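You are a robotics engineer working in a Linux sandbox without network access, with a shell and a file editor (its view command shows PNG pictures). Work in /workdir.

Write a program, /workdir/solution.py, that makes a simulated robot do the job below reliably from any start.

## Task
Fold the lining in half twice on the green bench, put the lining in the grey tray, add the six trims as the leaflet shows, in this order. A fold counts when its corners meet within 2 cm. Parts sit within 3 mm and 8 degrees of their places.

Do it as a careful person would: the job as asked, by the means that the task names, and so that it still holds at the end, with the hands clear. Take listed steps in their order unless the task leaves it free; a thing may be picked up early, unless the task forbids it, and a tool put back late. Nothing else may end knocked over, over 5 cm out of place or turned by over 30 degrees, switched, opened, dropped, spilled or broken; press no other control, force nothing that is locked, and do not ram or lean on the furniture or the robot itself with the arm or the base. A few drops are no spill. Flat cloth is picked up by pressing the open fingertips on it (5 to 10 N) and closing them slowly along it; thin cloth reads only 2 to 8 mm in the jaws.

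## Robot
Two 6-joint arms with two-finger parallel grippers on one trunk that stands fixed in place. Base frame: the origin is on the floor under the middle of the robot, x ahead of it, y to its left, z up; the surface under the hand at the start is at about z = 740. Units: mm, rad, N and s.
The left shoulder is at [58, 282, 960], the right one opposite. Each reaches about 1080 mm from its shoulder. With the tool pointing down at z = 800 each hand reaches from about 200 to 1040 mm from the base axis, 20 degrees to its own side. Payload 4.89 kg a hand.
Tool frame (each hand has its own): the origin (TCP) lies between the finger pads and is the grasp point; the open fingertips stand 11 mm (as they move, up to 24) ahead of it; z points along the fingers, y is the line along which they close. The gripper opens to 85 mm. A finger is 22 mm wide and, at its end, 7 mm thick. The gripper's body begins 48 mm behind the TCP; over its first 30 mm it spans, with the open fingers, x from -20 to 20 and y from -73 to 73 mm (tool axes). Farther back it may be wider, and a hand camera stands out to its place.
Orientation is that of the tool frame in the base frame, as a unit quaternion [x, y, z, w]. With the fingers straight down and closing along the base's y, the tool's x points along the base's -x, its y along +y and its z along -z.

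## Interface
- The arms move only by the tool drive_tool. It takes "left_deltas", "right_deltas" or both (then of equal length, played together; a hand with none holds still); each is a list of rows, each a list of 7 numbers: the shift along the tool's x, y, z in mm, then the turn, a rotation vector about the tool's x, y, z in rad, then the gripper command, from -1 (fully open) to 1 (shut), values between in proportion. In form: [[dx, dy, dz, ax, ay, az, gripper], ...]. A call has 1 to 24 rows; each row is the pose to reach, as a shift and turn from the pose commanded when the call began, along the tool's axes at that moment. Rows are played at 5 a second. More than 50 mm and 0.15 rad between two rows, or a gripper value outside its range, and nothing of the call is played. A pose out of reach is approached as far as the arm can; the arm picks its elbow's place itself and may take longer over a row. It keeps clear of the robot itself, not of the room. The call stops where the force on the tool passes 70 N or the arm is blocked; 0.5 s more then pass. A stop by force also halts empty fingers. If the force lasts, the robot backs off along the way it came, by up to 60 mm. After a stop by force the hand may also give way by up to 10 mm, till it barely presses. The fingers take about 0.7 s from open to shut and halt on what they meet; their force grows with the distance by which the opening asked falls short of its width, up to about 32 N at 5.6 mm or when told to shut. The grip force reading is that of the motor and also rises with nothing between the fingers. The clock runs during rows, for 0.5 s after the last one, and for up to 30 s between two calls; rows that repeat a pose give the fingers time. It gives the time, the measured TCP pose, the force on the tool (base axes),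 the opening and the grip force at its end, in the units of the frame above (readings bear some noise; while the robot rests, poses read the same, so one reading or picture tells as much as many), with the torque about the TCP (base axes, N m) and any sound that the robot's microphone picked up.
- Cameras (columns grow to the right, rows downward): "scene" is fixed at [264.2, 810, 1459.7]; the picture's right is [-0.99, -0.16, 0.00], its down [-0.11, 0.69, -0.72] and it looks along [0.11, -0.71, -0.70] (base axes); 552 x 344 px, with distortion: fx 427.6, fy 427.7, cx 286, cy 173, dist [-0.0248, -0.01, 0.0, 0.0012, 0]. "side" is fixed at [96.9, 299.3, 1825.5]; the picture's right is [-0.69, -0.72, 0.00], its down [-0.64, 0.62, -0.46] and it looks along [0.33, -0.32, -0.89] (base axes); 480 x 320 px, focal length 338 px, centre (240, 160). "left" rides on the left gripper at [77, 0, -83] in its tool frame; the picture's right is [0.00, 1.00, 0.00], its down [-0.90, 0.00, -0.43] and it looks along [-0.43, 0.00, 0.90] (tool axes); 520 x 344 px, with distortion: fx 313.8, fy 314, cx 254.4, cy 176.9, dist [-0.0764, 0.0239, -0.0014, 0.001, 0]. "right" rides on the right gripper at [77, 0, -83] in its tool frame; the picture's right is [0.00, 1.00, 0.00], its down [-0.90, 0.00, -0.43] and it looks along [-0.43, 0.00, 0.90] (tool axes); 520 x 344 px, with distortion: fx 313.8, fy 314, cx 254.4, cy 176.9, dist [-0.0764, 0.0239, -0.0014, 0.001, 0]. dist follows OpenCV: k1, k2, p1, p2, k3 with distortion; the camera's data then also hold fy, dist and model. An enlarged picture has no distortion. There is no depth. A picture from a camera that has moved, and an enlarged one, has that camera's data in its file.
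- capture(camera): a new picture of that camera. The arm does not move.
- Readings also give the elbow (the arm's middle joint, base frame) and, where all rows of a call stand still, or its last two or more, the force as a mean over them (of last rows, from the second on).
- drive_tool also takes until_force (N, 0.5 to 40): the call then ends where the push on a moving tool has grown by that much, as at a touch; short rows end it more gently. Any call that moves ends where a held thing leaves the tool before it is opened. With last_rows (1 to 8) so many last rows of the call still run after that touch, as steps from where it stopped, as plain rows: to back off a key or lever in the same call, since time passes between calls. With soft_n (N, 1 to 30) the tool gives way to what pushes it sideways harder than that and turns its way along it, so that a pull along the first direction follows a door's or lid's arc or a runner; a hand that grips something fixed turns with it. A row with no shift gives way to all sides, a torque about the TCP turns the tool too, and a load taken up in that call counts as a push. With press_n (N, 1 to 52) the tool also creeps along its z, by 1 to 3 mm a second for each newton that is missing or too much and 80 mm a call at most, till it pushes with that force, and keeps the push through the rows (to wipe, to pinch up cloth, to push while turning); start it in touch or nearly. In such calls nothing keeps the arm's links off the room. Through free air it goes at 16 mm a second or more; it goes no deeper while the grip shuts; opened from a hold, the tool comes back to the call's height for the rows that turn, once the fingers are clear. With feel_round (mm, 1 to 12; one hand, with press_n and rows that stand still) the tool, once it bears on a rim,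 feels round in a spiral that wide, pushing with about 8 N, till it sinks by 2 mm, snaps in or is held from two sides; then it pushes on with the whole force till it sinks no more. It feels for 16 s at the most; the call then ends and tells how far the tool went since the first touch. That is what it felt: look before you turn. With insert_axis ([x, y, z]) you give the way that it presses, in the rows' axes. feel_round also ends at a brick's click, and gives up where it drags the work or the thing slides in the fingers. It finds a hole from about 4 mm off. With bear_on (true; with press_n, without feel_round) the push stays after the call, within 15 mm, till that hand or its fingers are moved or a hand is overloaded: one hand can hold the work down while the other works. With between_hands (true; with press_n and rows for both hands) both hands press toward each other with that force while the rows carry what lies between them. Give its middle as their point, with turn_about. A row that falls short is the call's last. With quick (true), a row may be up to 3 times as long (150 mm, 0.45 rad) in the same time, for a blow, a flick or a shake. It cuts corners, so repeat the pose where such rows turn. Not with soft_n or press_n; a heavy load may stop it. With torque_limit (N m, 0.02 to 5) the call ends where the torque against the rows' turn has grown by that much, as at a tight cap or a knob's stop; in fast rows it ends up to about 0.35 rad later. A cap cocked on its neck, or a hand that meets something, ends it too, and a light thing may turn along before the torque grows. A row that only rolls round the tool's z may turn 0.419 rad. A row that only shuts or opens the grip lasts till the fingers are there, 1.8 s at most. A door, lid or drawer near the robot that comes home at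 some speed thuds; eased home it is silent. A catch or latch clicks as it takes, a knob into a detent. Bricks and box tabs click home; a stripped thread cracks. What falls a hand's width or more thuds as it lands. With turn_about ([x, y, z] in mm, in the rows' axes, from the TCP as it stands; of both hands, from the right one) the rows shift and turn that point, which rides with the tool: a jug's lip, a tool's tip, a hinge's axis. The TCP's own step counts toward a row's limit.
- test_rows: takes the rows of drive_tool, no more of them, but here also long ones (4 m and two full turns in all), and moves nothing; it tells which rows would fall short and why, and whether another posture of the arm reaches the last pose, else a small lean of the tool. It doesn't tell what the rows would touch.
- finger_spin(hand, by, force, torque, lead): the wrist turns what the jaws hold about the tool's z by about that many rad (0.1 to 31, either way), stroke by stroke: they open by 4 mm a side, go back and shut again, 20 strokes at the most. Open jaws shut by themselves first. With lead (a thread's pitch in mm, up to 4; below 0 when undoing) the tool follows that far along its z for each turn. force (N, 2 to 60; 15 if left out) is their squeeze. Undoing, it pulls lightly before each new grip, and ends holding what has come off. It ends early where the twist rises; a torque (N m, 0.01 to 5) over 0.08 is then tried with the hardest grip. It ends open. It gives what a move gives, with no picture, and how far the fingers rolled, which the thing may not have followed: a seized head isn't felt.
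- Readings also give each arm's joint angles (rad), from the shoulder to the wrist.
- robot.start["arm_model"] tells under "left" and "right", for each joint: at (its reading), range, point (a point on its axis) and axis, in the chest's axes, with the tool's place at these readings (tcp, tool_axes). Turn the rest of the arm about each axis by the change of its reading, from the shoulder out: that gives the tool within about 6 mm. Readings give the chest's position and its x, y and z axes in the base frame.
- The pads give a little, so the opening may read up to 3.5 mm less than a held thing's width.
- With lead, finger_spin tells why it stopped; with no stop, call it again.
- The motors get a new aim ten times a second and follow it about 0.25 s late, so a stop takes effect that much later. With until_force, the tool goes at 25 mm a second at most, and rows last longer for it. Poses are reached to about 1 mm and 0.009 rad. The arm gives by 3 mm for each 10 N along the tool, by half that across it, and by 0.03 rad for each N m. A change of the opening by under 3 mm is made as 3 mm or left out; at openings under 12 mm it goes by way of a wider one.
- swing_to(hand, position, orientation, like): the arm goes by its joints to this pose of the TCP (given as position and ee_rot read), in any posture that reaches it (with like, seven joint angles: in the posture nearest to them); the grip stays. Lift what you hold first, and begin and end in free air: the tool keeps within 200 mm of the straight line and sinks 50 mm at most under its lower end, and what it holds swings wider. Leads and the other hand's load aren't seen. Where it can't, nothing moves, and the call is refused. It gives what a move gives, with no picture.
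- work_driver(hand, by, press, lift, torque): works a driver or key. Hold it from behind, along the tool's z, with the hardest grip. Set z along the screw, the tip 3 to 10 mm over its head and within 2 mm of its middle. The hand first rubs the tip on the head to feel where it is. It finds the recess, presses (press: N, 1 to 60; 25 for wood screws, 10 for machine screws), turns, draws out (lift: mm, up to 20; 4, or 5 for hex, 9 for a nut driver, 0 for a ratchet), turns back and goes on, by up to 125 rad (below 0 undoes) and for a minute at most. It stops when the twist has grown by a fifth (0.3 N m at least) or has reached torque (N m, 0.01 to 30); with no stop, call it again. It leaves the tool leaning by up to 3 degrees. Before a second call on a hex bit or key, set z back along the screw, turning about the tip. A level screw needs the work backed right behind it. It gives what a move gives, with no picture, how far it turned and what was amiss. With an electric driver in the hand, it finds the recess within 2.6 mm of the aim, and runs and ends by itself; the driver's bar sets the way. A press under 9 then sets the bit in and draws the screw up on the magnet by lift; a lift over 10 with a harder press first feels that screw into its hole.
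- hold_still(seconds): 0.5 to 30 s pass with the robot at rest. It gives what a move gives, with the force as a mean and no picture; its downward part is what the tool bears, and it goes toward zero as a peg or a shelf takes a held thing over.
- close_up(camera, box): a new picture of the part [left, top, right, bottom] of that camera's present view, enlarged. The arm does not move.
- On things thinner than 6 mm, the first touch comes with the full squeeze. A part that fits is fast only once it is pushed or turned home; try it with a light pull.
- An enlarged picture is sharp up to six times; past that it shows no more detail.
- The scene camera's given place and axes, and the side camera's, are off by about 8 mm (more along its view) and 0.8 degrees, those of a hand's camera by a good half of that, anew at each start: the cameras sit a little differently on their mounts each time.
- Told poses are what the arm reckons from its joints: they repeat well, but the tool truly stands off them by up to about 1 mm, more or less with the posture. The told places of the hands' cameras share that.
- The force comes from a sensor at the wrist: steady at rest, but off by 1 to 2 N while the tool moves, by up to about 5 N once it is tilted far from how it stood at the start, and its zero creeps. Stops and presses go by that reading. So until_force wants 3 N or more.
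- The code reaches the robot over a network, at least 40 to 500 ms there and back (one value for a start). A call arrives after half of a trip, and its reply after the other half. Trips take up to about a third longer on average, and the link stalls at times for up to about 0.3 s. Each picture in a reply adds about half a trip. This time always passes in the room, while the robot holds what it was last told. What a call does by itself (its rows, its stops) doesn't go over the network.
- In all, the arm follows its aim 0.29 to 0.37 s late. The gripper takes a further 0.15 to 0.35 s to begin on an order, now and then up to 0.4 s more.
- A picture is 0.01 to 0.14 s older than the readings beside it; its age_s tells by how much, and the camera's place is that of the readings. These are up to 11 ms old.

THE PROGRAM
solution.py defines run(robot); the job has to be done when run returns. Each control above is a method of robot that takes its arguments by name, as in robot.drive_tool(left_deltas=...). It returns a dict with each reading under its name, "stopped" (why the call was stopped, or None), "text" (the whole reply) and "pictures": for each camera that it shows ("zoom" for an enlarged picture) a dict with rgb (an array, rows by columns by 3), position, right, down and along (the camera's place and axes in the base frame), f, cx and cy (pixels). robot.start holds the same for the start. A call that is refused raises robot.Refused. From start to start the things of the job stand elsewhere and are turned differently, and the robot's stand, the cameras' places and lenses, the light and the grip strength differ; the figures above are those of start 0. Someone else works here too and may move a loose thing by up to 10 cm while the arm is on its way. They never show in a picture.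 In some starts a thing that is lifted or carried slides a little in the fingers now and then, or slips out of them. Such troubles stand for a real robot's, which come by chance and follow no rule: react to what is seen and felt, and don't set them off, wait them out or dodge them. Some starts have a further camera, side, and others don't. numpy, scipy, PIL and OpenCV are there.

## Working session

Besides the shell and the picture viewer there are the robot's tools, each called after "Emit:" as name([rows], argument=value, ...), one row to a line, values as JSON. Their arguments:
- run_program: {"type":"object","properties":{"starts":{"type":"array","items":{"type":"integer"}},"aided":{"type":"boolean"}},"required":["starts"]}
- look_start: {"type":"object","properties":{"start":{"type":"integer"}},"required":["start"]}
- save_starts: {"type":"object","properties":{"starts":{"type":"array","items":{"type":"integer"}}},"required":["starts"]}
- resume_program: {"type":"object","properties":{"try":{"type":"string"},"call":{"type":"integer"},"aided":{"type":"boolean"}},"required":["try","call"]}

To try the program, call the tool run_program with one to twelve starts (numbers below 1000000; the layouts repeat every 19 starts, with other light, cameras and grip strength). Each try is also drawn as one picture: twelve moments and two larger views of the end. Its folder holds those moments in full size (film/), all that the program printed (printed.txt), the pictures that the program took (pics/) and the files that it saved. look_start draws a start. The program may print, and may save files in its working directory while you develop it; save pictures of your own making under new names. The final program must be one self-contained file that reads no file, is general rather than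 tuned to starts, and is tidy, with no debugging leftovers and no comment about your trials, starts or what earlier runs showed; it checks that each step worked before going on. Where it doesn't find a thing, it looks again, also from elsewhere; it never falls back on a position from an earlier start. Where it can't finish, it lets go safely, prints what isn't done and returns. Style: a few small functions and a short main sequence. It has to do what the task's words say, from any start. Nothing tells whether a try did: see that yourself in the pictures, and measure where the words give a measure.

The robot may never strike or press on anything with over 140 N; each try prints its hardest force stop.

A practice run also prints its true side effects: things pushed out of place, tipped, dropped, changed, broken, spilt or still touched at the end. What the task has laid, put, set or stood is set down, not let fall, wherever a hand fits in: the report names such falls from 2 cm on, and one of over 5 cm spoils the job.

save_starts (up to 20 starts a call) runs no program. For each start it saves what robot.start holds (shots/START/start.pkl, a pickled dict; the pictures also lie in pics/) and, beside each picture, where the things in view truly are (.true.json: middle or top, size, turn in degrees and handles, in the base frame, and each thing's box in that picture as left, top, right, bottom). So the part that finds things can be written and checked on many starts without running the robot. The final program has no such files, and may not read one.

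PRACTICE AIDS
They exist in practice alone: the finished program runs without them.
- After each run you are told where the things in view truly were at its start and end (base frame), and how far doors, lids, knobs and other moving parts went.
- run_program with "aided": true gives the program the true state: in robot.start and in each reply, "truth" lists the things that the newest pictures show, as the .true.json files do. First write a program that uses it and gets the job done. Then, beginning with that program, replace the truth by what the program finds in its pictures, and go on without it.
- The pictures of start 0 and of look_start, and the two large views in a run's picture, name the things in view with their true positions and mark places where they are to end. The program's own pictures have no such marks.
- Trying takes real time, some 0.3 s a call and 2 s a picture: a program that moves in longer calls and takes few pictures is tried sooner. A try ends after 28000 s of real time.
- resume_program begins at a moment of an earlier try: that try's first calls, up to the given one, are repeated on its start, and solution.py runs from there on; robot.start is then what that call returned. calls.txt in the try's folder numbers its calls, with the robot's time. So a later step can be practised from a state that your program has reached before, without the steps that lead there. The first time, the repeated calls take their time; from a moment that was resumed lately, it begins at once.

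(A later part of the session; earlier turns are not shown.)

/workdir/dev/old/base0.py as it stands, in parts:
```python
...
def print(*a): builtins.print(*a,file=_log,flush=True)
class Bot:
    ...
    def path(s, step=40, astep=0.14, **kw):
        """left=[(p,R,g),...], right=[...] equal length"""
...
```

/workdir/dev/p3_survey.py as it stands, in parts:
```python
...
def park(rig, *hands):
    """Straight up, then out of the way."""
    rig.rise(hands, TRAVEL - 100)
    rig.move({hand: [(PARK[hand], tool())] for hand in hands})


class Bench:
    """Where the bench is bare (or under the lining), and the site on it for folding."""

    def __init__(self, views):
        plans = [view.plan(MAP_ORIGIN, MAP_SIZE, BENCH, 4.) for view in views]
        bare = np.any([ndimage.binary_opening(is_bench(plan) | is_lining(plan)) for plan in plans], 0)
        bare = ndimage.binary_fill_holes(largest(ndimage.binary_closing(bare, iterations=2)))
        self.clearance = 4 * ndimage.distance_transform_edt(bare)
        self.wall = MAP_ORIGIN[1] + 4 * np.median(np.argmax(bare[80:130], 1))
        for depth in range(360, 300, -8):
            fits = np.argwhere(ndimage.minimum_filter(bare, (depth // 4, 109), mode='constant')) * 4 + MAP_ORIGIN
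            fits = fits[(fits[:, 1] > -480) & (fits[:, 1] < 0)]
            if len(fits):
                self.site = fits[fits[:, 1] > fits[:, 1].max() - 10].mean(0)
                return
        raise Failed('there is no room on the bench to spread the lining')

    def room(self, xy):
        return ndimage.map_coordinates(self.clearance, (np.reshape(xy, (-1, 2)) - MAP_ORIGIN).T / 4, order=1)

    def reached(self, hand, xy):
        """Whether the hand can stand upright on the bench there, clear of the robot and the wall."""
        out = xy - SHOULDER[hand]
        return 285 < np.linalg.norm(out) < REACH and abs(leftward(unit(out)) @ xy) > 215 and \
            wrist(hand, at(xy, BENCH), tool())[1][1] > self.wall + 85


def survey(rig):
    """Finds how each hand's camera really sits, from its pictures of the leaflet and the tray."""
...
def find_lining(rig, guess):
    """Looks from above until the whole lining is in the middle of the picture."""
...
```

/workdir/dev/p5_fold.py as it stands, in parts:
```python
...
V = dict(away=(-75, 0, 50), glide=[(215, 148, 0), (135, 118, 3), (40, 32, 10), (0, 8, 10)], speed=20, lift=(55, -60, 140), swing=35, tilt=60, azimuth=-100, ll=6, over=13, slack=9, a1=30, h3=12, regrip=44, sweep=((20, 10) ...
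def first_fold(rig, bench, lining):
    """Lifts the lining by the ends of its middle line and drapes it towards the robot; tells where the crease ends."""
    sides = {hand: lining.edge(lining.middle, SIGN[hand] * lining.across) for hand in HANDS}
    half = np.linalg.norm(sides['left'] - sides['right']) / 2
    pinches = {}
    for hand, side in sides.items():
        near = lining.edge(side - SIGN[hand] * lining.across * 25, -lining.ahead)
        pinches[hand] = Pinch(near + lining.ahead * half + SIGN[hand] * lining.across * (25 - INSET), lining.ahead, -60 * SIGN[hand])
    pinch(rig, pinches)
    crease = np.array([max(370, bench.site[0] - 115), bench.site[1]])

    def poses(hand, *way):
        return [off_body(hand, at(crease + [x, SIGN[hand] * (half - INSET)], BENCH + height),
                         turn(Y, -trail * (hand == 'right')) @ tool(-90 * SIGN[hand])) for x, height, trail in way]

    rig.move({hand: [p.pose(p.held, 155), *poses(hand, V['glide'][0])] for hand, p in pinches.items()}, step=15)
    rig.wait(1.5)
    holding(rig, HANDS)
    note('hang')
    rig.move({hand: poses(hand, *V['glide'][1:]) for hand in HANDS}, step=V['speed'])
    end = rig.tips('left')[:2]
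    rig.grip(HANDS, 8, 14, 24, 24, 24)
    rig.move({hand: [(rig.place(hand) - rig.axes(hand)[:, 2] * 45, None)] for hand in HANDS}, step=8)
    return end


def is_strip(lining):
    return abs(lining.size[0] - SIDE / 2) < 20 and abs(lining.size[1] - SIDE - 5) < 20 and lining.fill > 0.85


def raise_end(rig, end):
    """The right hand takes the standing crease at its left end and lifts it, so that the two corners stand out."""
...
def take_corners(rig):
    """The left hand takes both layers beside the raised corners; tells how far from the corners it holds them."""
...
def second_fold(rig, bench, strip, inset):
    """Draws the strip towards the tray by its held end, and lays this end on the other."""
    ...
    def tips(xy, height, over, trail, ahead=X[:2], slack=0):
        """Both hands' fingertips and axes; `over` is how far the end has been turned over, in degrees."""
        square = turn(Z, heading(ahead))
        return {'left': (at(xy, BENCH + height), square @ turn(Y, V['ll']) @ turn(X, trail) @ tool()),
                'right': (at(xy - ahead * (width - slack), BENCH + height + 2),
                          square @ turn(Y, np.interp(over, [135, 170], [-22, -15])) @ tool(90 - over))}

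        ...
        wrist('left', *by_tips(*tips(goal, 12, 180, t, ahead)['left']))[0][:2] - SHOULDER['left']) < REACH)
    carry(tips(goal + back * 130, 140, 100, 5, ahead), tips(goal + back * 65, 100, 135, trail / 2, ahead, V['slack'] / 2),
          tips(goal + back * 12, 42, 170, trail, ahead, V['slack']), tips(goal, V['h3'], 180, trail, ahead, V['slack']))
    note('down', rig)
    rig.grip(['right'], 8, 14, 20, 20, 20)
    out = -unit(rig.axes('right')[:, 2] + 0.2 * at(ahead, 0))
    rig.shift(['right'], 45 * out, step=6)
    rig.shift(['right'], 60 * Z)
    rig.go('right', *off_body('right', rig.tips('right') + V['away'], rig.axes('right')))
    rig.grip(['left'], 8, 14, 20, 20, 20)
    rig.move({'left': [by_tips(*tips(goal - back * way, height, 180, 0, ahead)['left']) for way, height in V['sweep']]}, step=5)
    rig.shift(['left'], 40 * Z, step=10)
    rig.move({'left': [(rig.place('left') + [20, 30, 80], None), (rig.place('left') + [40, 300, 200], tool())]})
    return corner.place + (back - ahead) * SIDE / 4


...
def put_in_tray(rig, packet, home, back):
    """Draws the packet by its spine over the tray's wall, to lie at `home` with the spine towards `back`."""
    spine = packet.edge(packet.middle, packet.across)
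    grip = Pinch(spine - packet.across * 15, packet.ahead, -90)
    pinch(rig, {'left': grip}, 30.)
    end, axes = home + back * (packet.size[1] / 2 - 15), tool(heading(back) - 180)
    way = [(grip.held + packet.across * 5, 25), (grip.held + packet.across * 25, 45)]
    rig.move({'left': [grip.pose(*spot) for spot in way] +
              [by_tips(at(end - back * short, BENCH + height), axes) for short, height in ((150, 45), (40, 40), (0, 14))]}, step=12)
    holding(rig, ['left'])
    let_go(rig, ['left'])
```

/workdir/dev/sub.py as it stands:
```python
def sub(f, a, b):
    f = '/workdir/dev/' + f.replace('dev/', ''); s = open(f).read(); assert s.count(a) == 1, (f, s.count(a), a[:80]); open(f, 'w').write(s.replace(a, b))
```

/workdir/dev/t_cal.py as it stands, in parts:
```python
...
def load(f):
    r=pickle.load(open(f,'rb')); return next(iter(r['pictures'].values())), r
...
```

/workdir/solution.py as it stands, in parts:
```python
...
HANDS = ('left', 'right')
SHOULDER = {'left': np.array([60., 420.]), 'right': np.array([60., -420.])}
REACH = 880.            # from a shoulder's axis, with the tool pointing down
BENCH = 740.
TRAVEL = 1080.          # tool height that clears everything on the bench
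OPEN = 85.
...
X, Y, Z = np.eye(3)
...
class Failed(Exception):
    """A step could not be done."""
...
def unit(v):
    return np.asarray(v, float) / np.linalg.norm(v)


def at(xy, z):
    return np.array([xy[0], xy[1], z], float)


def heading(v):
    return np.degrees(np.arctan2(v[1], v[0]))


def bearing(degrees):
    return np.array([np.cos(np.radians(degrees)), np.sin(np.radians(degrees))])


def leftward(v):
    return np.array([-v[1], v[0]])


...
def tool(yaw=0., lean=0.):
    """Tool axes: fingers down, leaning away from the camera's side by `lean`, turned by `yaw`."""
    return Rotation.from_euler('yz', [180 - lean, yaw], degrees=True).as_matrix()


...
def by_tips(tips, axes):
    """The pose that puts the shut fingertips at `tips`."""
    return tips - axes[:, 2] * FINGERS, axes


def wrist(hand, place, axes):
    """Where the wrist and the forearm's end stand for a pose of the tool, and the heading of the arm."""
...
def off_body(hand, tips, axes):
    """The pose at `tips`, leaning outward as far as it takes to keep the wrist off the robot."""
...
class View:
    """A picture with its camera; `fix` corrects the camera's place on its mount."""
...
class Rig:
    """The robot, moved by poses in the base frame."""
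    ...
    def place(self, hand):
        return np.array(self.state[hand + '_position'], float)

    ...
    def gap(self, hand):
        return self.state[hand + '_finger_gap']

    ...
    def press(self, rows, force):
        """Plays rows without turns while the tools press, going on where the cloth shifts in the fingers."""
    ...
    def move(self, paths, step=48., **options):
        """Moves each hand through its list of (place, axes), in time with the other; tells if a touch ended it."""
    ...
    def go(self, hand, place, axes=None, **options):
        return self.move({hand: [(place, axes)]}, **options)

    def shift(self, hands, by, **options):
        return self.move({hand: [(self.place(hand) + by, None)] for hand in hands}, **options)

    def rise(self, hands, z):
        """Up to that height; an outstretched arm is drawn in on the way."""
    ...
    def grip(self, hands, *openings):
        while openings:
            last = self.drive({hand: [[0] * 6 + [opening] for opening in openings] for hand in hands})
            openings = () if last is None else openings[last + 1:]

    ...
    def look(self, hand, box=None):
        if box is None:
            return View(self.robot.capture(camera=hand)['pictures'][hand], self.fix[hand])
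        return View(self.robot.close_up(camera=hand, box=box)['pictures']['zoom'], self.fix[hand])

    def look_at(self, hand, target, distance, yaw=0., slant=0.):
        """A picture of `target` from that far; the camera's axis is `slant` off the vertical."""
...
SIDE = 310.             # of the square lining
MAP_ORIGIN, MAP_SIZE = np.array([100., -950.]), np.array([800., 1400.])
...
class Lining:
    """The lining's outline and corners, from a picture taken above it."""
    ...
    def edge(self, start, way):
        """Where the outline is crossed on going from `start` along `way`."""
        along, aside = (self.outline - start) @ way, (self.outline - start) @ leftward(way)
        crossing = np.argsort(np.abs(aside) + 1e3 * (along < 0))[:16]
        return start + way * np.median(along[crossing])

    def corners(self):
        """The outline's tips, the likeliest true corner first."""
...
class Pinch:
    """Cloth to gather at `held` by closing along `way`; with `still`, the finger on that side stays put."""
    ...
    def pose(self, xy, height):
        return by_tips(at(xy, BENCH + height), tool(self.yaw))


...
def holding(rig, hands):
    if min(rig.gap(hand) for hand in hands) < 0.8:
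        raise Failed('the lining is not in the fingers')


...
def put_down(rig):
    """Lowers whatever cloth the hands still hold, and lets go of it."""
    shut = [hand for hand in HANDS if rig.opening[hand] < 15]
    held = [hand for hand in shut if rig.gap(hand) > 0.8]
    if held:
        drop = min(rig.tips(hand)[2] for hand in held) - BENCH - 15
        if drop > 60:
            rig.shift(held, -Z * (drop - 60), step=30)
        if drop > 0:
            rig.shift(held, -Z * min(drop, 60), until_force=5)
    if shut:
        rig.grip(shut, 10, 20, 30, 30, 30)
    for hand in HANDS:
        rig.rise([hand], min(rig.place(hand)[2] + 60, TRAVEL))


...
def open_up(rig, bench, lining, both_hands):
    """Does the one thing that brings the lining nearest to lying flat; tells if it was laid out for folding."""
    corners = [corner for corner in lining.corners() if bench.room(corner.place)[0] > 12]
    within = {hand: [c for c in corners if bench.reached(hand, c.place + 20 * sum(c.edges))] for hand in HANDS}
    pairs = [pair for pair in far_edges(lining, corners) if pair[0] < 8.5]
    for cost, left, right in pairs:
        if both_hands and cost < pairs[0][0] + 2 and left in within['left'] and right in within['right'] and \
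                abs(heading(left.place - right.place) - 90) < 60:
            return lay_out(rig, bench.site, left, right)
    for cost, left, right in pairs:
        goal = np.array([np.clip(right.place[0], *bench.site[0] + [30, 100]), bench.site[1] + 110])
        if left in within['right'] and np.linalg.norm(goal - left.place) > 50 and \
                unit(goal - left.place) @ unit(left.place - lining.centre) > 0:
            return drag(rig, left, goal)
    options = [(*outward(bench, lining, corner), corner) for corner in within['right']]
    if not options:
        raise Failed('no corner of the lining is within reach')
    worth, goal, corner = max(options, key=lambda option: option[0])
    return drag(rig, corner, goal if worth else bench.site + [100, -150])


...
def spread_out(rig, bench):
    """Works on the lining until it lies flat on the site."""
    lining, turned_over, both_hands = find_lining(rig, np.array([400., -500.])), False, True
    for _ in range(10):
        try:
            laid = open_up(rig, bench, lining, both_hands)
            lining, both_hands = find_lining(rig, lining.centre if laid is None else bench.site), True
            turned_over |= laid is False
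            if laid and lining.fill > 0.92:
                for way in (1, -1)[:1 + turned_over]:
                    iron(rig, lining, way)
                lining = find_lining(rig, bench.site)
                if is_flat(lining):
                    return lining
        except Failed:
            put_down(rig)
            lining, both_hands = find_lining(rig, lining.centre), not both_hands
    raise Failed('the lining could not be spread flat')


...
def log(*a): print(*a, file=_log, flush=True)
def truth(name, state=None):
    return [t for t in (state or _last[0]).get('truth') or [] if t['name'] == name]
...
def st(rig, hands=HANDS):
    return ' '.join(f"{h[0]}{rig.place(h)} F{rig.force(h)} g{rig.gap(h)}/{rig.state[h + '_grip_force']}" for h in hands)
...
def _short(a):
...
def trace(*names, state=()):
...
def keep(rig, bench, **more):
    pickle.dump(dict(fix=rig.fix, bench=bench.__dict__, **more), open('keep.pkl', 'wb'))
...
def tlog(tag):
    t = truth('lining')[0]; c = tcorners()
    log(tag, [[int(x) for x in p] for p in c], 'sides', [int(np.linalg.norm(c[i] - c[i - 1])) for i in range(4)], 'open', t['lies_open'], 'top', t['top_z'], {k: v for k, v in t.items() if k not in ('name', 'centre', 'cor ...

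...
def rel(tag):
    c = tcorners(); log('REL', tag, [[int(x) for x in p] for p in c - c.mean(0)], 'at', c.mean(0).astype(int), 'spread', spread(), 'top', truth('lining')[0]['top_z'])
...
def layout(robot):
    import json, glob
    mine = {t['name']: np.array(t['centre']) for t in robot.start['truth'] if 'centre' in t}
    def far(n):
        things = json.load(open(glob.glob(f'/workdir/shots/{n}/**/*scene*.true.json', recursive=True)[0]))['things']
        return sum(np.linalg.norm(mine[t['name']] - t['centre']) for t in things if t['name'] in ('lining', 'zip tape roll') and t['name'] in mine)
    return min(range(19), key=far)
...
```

View /workdir/tmp/a.png

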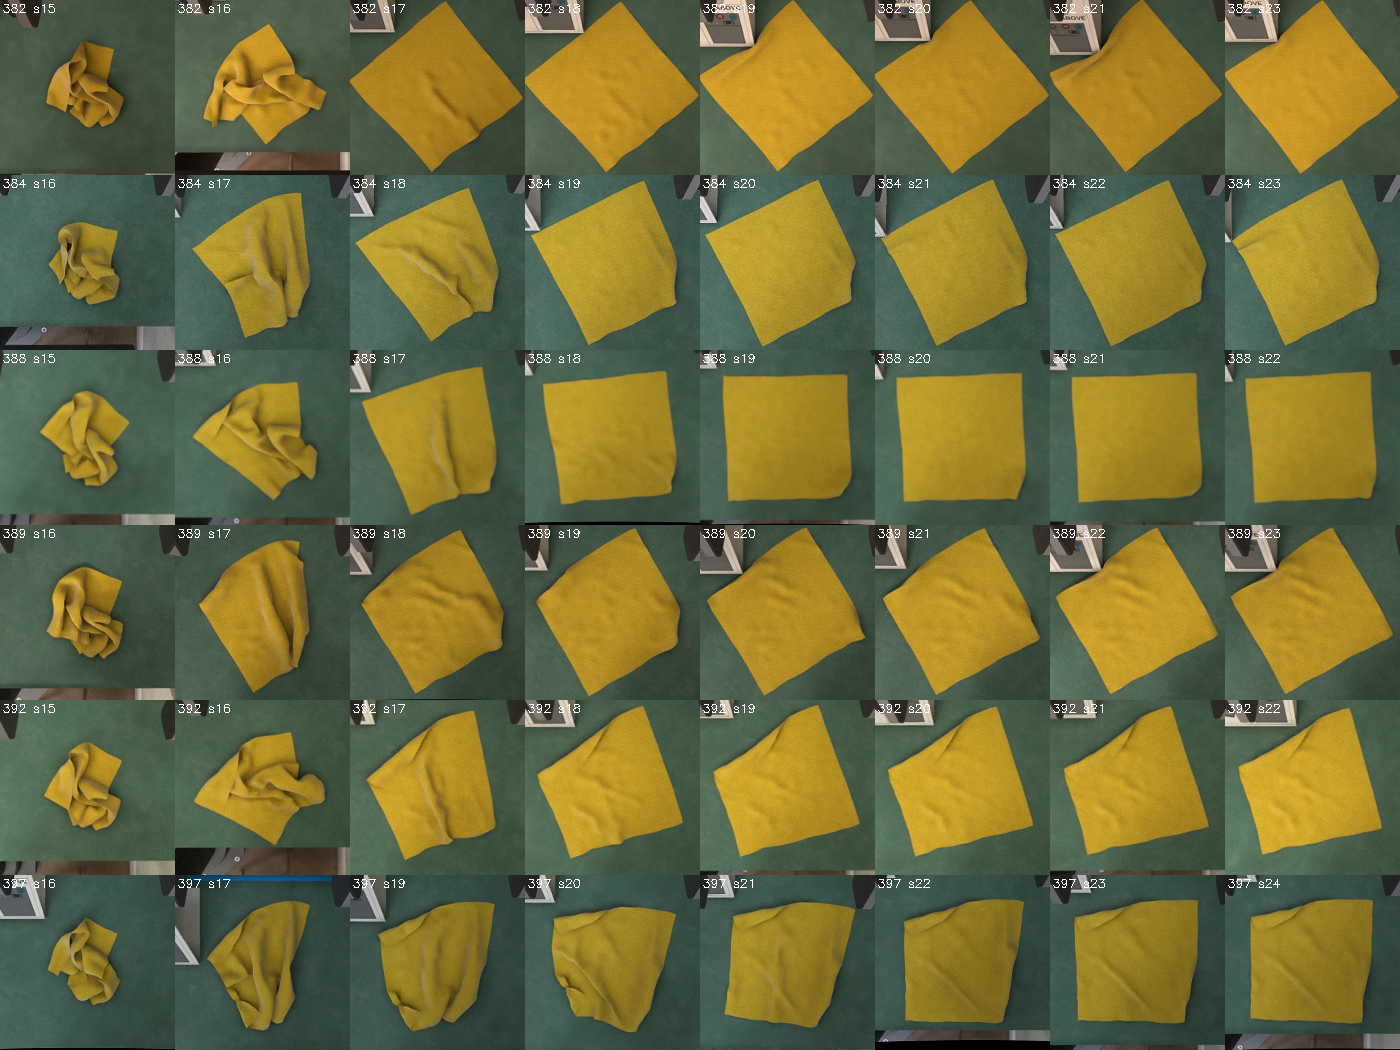

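```bash
cd /workdir; cp dev/p4_spread.py dev/old/p4_layout.py
cat > dev/p4_spread.py <<'E'


# ---------------------------------------------------------------- spreading the lining

def slide(rig, opening, *stops):
    """Presses the right hand's fingertips on the cloth and slides it through the stops, each (place, axes)."""
    (start, axes), rig.opening['right'] = stops[0], opening
    rig.move({'right': [by_tips(at(start, BENCH + height), axes) for height in (160, 40)]})
    rig.go('right', *by_tips(at(start, BENCH + 4 - 13 * (opening / OPEN) ** 3), axes), step=10)
    rig.press({'right': [[0] * 6 + [opening]] * 6}, 7)
    level = rig.tips('right')[2]
    rig.move({'right': [by_tips(at(xy, level), axes) for xy, axes in stops[1:]]}, step=14, press_n=7)
    rig.shift(['right'], 60 * Z, step=25)


def best_pull(bench, lining, pulled):
    """The start and end of the most promising pull at a tip of the lining; tips near `pulled` have just had one."""
    best = 0, None, None
    for corner in lining.corners():
        start = corner.place + 18 * unit(sum(corner.edges))
        if not bench.reached(start, 30):
            continue
        away = heading(unit(-sum(corner.edges)) + unit(corner.place - lining.centre))
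        wanted = np.clip(260 - np.linalg.norm(corner.place - lining.centre), 40, 150) * (1.4 if lining.area < 55000 else 1)
        fresh = 0.1 if min((np.linalg.norm(start - end) for end in pulled), default=99) < 45 else 1
        for swerve in range(-60, 61, 10):
            way = bearing(away + swerve)
            for length in np.arange(30, wanted + 1, 10):
                if not bench.reached(start + length * way, 60):
                    break
                roomy = 1 + np.clip((bench.spot - lining.centre) @ way / 300, -0.5, 0.5)
                worth = fresh * roomy * length * np.cos(np.radians(swerve)) / (1 + corner.doubt / 3)
                if worth > best[0]:
                    best = worth, start, start + length * way
    if not best[0]:
        raise Failed('no corner of the lining is within reach')
    return best[1:]


def ways_to_fold(lining):
    """The directions whose half of the lining, and a little more, lies flat; with the area missing elsewhere."""
    if np.abs(lining.size - SIDE - 6).max() > 9 or lining.fill < 0.82:
        return []
    ways = []
    for ahead in (lining.ahead, lining.across, -lining.ahead, -lining.across):
        along, aside = ((lining.outline - lining.middle) @ np.c_[ahead, leftward(ahead)]).T
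        inside = lining.size.mean() / 2 - np.maximum(np.abs(along), np.abs(aside))
        if inside[along > -35].max() < 9:
            ways.append(ahead)
    return sorted(ways, key=lambda ahead: abs(heading(ahead)))


def square_up(rig, bench, lining, ahead):
    """Turns the lining like a plate, where there is room for it, and brings it to the site."""
    angle = heading(ahead)
    stops = [(lining.middle, tool(angle / 2)), (bench.site, tool(-angle / 2))]
    if abs(angle) > 12:
        stops[1:1] = [(bench.spot, stops[0][1]), (bench.spot, tool()), (bench.spot, stops[1][1])]
    slide(rig, 75., *stops)


def spread_out(rig, bench):
    """Pulls the lining flat by its tips and brings it to the site. A near corner may stay tucked under."""
    lining, pulled = find_lining(rig, bench.spot), []
    for _ in range(18):
        ways = ways_to_fold(lining)
        try:
            if ways and abs(heading(ways[0])) < 12 and np.linalg.norm(lining.middle - bench.site) < 60:
                return lining
            if ways:
                guess = bench.site
                square_up(rig, bench, lining, ways[0])
            else:
                start, end = best_pull(bench, lining, pulled[-2:])
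                guess, pulled = lining.centre + (end - start) / 2, pulled + [end]
                axes = max((off_body('right', at(xy, BENCH), tool())[1] for xy in (start, (start + end) / 2, end)),
                           key=lambda a: a[2, 2])
                slide(rig, 0., (start, axes), (end, axes))
        except Failed:
            guess = lining.centre
            put_down(rig)
        lining = find_lining(rig, guess)
    raise Failed('the lining could not be spread flat')


# ---------------------------------------------------------------- taking cloth

SIGN = {'left': 1, 'right': -1}
INSET = 13.             # the lining is pinched this far from its edge


def pinch(rig, poses, opening):
    """Presses the open fingertips on the cloth and closes them slowly along it; a pose is (place, yaw)."""
    rig.opening.update(dict.fromkeys(poses, opening))
    rig.move({hand: [by_tips(at(xy, BENCH + height), tool(yaw)) for height in (200, 30)] for hand, (xy, yaw) in poses.items()})
    rig.move({hand: [by_tips(at(xy, BENCH + 3), tool(yaw))] for hand, (xy, yaw) in poses.items()}, step=8)
    openings = [opening] * 8 + [*np.linspace(opening, 0, int(opening / 4) + 2)[1:], 0, 0, 0]
    rig.press({hand: [[0] * 6 + [now] for now in openings] for hand in poses}, 7)
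    rig.grip(poses, 0, 0)
    holding(rig, poses)


def holding(rig, hands):
    if min(rig.gap(hand) for hand in hands) < 0.8:
        raise Failed('the lining is not in the fingers')


def let_go(rig, hands):
    rig.grip(hands, *np.linspace(8, 60, 5), 60, 60)
    rig.shift(hands, 80 * Z, step=25)


def put_down(rig):
    """Lowers whatever cloth the hands still hold, and lets go of it."""
    shut = [hand for hand in HANDS if rig.opening[hand] < 15]
    held = [hand for hand in shut if rig.gap(hand) > 0.8]
    if held:
        drop = min(rig.tips(hand)[2] for hand in held) - BENCH - 15
        if drop > 60:
            rig.shift(held, -Z * (drop - 60), step=30)
        if drop > 0:
            rig.shift(held, -Z * min(drop, 60), until_force=5)
    if shut:
        rig.grip(shut, 10, 20, 30, 30, 30)
    for hand in HANDS:
        rig.rise([hand], min(rig.place(hand)[2] + 60, TRAVEL))
E
cat > tmp/ed.py <<'E'
from sub import sub
f='p3_survey.py'
sub(f,'''        for depth in range(360, 300, -8):
            fits = np.argwhere(ndimage.minimum_filter(bare, (depth // 4, 109), mode='constant')) * 4 + MAP_ORIGIN
            fits = fits[(fits[:, 1] > -480) & (fits[:, 1] < 0)]
            if len(fits):
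                self.site = fits[fits[:, 1] > fits[:, 1].max() - 10].mean(0)
                return
        raise Failed('there is no room on the bench to spread the lining')
''','''        for depth in range(360, 300, -8):
            fits = np.argwhere(ndimage.minimum_filter(bare, (depth // 4, 109), mode='constant')) * 4 + MAP_ORIGIN
            fits = fits[(fits[:, 1] > -480) & (fits[:, 1] < 0)]
            if len(fits):
                break
        else:
            raise Failed('there is no room on the bench to spread the lining')
        self.site = fits[fits[:, 1] > fits[:, 1].max() - 10].mean(0)
        roomy = np.argwhere(self.clearance >= min(self.clearance.max(), 228)) * 4 + MAP_ORIGIN
        self.spot = roomy[np.argmin(np.linalg.norm(roomy - self.site, axis=1))]
''')
sub(f,'''    """Where the bench is bare (or under the lining), and the site on it for folding."""''','''    """Where the bench is bare (or under the lining): a site for folding, and a spot with room to turn the lining."""''')
sub(f,'''    def reached(self, hand, xy):
        """Whether the hand can stand upright on the bench there, clear of the robot and the wall."""
        out = xy - SHOULDER[hand]
        return 285 < np.linalg.norm(out) < REACH and abs(leftward(unit(out)) @ xy) > 215 and \\
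            wrist(hand, at(xy, BENCH), tool())[1][1] > self.wall + 85
''','''    def reached(self, xy, margin):
        """Whether the right hand can touch the bench there, clear of the robot, the wall and all that stands about."""
        out = xy - SHOULDER['right']
        return 185 < np.linalg.norm(out) < REACH and abs(leftward(unit(out)) @ xy) > 215 and \\
            self.room(xy)[0] > 10 and self.room(xy + [max(300 - xy[0], 0), 0])[0] > margin and \\
            wrist('right', at(xy, BENCH), tool())[1][1] > self.wall + 85
''')
f='p5_fold.py'
sub(f,'''    pinches = {}
    for hand, side in sides.items():
        near = lining.edge(side - SIGN[hand] * lining.across * 25, -lining.ahead)
        pinches[hand] = Pinch(near + lining.ahead * half + SIGN[hand] * lining.across * (25 - INSET), lining.ahead, -60 * SIGN[hand])
    pinch(rig, pinches)
''','''    pinches = {}
    for hand, side in sides.items():
        far = lining.edge(side - SIGN[hand] * lining.across * 25, lining.ahead)
        pinches[hand] = (far - lining.ahead * half + SIGN[hand] * lining.across * (25 - INSET),
                         heading(lining.ahead) - 90 * SIGN[hand])
    pinch(rig, pinches, 42.)
''')
sub(f,'''    rig.move({hand: [p.pose(p.held, 155), *poses(hand, V['glide'][0])] for hand, p in pinches.items()}, step=15)''',
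'''    rig.move({hand: [(rig.place(hand) + 155 * Z, None), *poses(hand, V['glide'][0])] for hand in HANDS}, step=15)''')
sub(f,'''    grip = Pinch(spine - packet.across * 15, packet.ahead, -90)
    pinch(rig, {'left': grip}, 30.)
''','''    held, yaw = spine - packet.across * 15, heading(packet.ahead) - 90
    pinch(rig, {'left': (held, yaw)}, 30.)
''')
sub(f,'''    way = [(grip.held + packet.across * 5, 25), (grip.held + packet.across * 25, 45)]
    rig.move({'left': [grip.pose(*spot) for spot in way] +''','''    rig.move({'left': [by_tips(at(held + packet.across * far, BENCH + height), tool(yaw)) for far, height in ((5, 25), (25, 45))] +''')
sub(f,"rig.axes('right')))\n","rig.axes('right')))\n    rig.shift(['right'], 120 * Z)\n")
E
PYTHONPATH=dev python3 tmp/ed.py
cat > dev/e43.py <<'E'
TABLE = [{}, dict(over=8, sweep=((22, 12), (60, 10)))]
trace('find_lining', 'square_up', 'first_fold', 'raise_end', 'take_corners', 'second_fold', 'put_in_tray', 'survey', 'put_down', 'best_pull', state=('pinch', 'slide'))
def run(robot):
    n = layout(robot); V.update(TABLE[n % 2]); log('VARIANT', n % 2)
    rig = Rig(robot); bench = survey(rig); keep(rig, bench); log('site', bench.site, 'spot', bench.spot, 'wall', bench.wall)
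    tray = [t for t in truth('grey tray', robot.start) if 'top' in t] or [t for t in truth('grey tray') if 'top' in t]
    try:
        lining = spread_out(rig, bench); tlog('RESULT flat')
        end = first_fold(rig, bench, lining)
        strip = find_lining(rig, end + [60, -140]); tlog('RESULT strip ' + str(is_strip(strip)))
        if not is_strip(strip): return
        raise_end(rig, end)
        middle = second_fold(rig, bench, strip, take_corners(rig))
        packet = find_lining(rig, middle); rig.look('right', [180, 90, 340, 200]); park(rig, 'right'); rel('RESULT packet ' + _short(packet).split('[\'')[0])
        home = np.array(tray[0]['top'][:2])
        put_in_tray(rig, packet, home, Y[:2])
        packet = Lining(rig.look_at('left', at(home + [50, 0], BENCH), 350), 750); rel('RESULT tray ' + _short(packet).split('[\'')[0])
    except Failed as e:
        log('RESULT FAILED', e, st(rig)); rig.look('left'); rig.look('right')
    except Exception as e:
        import traceback; log('RESULT CRASH', traceback.format_exc()[-300:])
E
dev/mk e43
sed -i 's/(drag|lay_out|iron)/(best_pull|square_up)/; s/s\/\.\*\\\] drag\.\*\/d\/; s\/\.\*\\\] iron\.\*\/i\//s\/.*\\] best_pull.*\/p\/; s\/.*\\] square_up.*\/Q\//; s/(strip \\w+) \.\*sides/(strip \\w+|flat) .*sides/' tmp/res
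cat > tmp/t1.py <<'E'
import glob,pickle,re,os
os.chdir('/workdir/tmp'); exec(open('/workdir/solution.py').read())
for s in (382,384,388,389,392,397):
    d=f'/workdir/runs/053_start{s}'; out=[]
    views=[]
    for f in sorted(glob.glob(d+'/s0*.pkl')):
        k=pickle.load(open(f,'rb')); fx=pickle.load(open(d+'/keep.pkl','rb'))['fix']; views.append(View(next(iter(k['r']['pictures'].values())),fx[k['hand']]))
    b=Bench(views[:14])
    for v in views[15:]:
        L=Lining(v); out.append(f"{L.size.round()} {[round(heading(w)) for w in ways_to_fold(L)]}")
    print(s,b.site,b.spot,' | '.join(out[1:7]), best_pull(b,Lining(views[14]),[]))
E
python3 tmp/t1.py
```

```text
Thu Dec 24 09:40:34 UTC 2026
checked 885 lines DUPLICATES set()Traceback (most recent call last):
  File "/workdir/tmp/t1.py", line 11, in <module>
    print(s,b.site,b.spot,' | '.join(out[1:7]), best_pull(b,Lining(views[14]),[]))
                                                ~~~~~~~~~^^^^^^^^^^^^^^^^^^^^^^^^
  File "<string>", line 821, in g
AttributeError: 'NoneType' object has no attribute 'state'
```

```bash
cd /workdir; cat > tmp/load.py <<'E'
import glob,pickle,re,os,sys,json
for _f in sorted(glob.glob('/workdir/dev/p[0-9]_*.py')): exec(compile(open(_f).read(),_f,'exec'))
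np.set_printoptions(precision=1, suppress=True, linewidth=200)
def views_of(d):
    d=glob.glob('/workdir/runs/'+d)[0]; fx=pickle.load(open(d+'/keep.pkl','rb'))['fix'] if os.path.exists(d+'/keep.pkl') else None; out=[]
    for f in sorted(glob.glob(d+'/s[0-9]*.pkl')):
        k=pickle.load(open(f,'rb')); v=View(next(iter(k['r']['pictures'].values())),fx[k['hand']] if fx else k['fix']); v.truth=k['r'].get('truth'); v.hand=k['hand']; v.r=k['r']; out.append(v)
    return out
E
cat > tmp/t1.py <<'E'
exec(open('/workdir/tmp/load.py').read())
for s in (382,384,388,389,392,397):
    views=views_of(f'053_start{s}'); out=[]; b=Bench(views[:14])
    for v in views[15:]:
        L=Lining(v); out.append(f"{L.size.round()} {[round(heading(w)) for w in ways_to_fold(L)]}")
    print(s,b.site,b.spot,' | '.join(out[1:7]), best_pull(b,Lining(views[14]),[]))
E
python3 tmp/t1.py
```

```text
382 [ 403.4 -178.3] [ 440. -378.] [318. 316.] [-50] | [315. 321.] [-51] | [317. 318.] [] | [317. 319.] [-142] | [318. 316.] [-141] | [318. 318.] [-142] (array([ 396.6, -363.4]), array([ 334.9, -162.7]))
384 [ 405.4 -174.2] [ 440. -406.] [299. 304.] [] | [314. 315.] [] | [317. 316.] [] | [316. 316.] [26, 116] | [316. 317.] [27, 117] | [316. 316.] [26, 116] (array([ 440. , -497.3]), array([ 636.6, -571. ]))
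388 [ 453.4 -226.2] [ 488. -430.] [316. 314.] [] | [311. 315.] [] | [314. 320.] [1, 91] | [318. 317.] [2, 92] | [315. 319.] [3, 93] | [319. 317.] [3, 93] (array([ 470.5, -427.7]), array([ 468.2, -227.7]))
389 [ 403.4 -126.3] [ 440. -330.] [306. 297.] [] | [313. 310.] [] | [313. 312.] [] | [317. 314.] [] | [317. 313.] [] | [315. 316.] [] (array([ 471.7, -458.1]), array([ 670.3, -481.7]))
392 [ 453.4 -226.2] [ 484. -418.] [308. 310.] [] | [313. 312.] [] | [319. 312.] [] | [314. 313.] [] | [318. 313.] [] | [315. 312.] [] (array([ 429.4, -417.9]), array([ 416.6, -208.3]))
397 [ 406. -174.] [ 440. -434.] [335. 230.] [] | [304. 301.] [] | [303. 300.] [] | [318. 296.] [] | [315. 301.] [] | [312. 300.] [] (array([ 438.3, -445. ]), array([ 368.7, -643.1]))
```

```bash
cd /workdir; cat > tmp/ed.py <<'E'
from sub import sub
f='p4_spread.py'
sub(f,"inside[along > -35]","inside[along > -30]")
sub(f,'''def ways_to_fold(''','''def unrolling(lining, underneath):
    """The start and end of a stroke that opens the largest turned corner; None if there is none."""
    square = [lining.middle + (a * lining.ahead * lining.size[0] + b * lining.across * lining.size[1]) / 2
              for a in (1, -1) for b in (1, -1)]
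    inward = max((lining.outline[np.argmin(np.linalg.norm(lining.outline - tip, axis=1))] - tip for tip in square),
                 key=np.linalg.norm)
    depth, inward = np.linalg.norm(inward), unit(inward)
    fold = lining.edge(min(square, key=lambda tip: tip @ inward) + inward * (depth + 40), -inward)
    if depth < 30 or lining.area < 0.8 * SIDE ** 2:
        return None
    return (fold + inward * 15, fold + inward * (depth + 35)) if underneath else \\
        (fold + inward * depth * 0.6, fold - inward * (depth + 20))


def ways_to_fold(''')
sub(f,'''    lining, pulled = find_lining(rig, bench.spot), []
''','''    lining, pulled, idle, underneath = find_lining(rig, bench.spot), [], 0, True
''')
sub(f,'''        ways = ways_to_fold(lining)
        try:''','''        ways, area = ways_to_fold(lining), lining.area
        stroke = unrolling(lining, underneath) if idle > 1 and not ways else None
        try:''')
sub(f,"start, end = best_pull(bench, lining, pulled[-2:])","start, end = stroke or best_pull(bench, lining, pulled[-2:])")
sub(f,'''        lining = find_lining(rig, guess)
    raise''','''        lining = find_lining(rig, guess)
        underneath ^= stroke is not None and lining.area < area - 300
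        idle = 1 if stroke else 0 if lining.area > area + 2500 else idle + 1
    raise''')
sub('e43.py',"'best_pull', state","'best_pull', 'unrolling', state")
E
PYTHONPATH=dev python3 tmp/ed.py; dev/mk e43; sed -i 's/(best_pull|square_up)/(best_pull|square_up|unrolling.*-> \\()/; s/s\/\.\*\\\] best_pull/s\/.*\\] unrolling.*\/u\/; &/' tmp/res; cat tmp/res; cat > tmp/t1.py <<'E'
exec(open('/workdir/tmp/load.py').read())
for s in (382,384,389,392,397):
    v=views_of(f'053_start{s}')[-1]; L=Lining(v); print(s, unrolling(L,True), ways_to_fold(L), [t['own_corners'] for t in v.truth if t['name']=='lining'])
E
python3 tmp/t1.py
```

```text
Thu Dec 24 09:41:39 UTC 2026
checked 902 lines DUPLICATES set()
#!/bin/bash
for d in /workdir/runs/$1_*; do echo == ${d##*start} $(grep VARIANT $d/log.txt | cut -c9-) acts: $(grep -E "\] (best_pull|square_up|unrolling.*-> \()|FAILED" $d/log.txt | sed -E 's/.*\] unrolling.*/u/; s/.*\] best_pull.*/p/; s/.*\] square_up.*/Q/; s/.*lay_out.*True.*/F/; s/.*lay_out.*False.*/C/; s/.*FAILED.*/x/' | tr -d '\n'); grep RESULT $d/log.txt | grep -v "RESULT spread" | sed -E 's/ +/ /g; s/L area [0-9.]+ c\[[^]]*\]//; s/(strip \w+|flat) .*sides/\1/; s/(REL )?RESULT//' | cut -c1-170; done
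382 None [array([-0.8, -0.6])] [[[490.0, -531.0, 741.0], [301.0, -284.0, 741.0], [554.0, -98.0, 741.0], [736.0, -338.0, 741.0]]]
384 (array([ 469.9, -595.5]), array([ 506.9, -532.3])) [array([0.9, 0.4]), array([-0.4,  0.9])] [[[470.0, -568.0, 742.0], [299.0, -370.0, 741.0], [582.0, -231.0, 741.0], [717.0, -518.0, 741.0]]]
389 None [] [[[442.0, -415.0, 741.0], [290.0, -146.0, 741.0], [508.0, -23.0, 741.0], [703.0, -251.0, 741.0]]]
392 (array([ 511.9, -184.6]), array([ 428.9, -228.2])) [] [[[361.0, -524.0, 741.0], [301.0, -219.0, 741.0], [461.0, -220.0, 743.0], [666.0, -441.0, 741.0]]]
397 (array([ 526.9, -211. ]), array([ 469.1, -223.9])) [] [[[276.0, -515.0, 741.0], [280.0, -210.0, 741.0], [499.0, -222.0, 742.0], [587.0, -511.0, 741.0]]]
```

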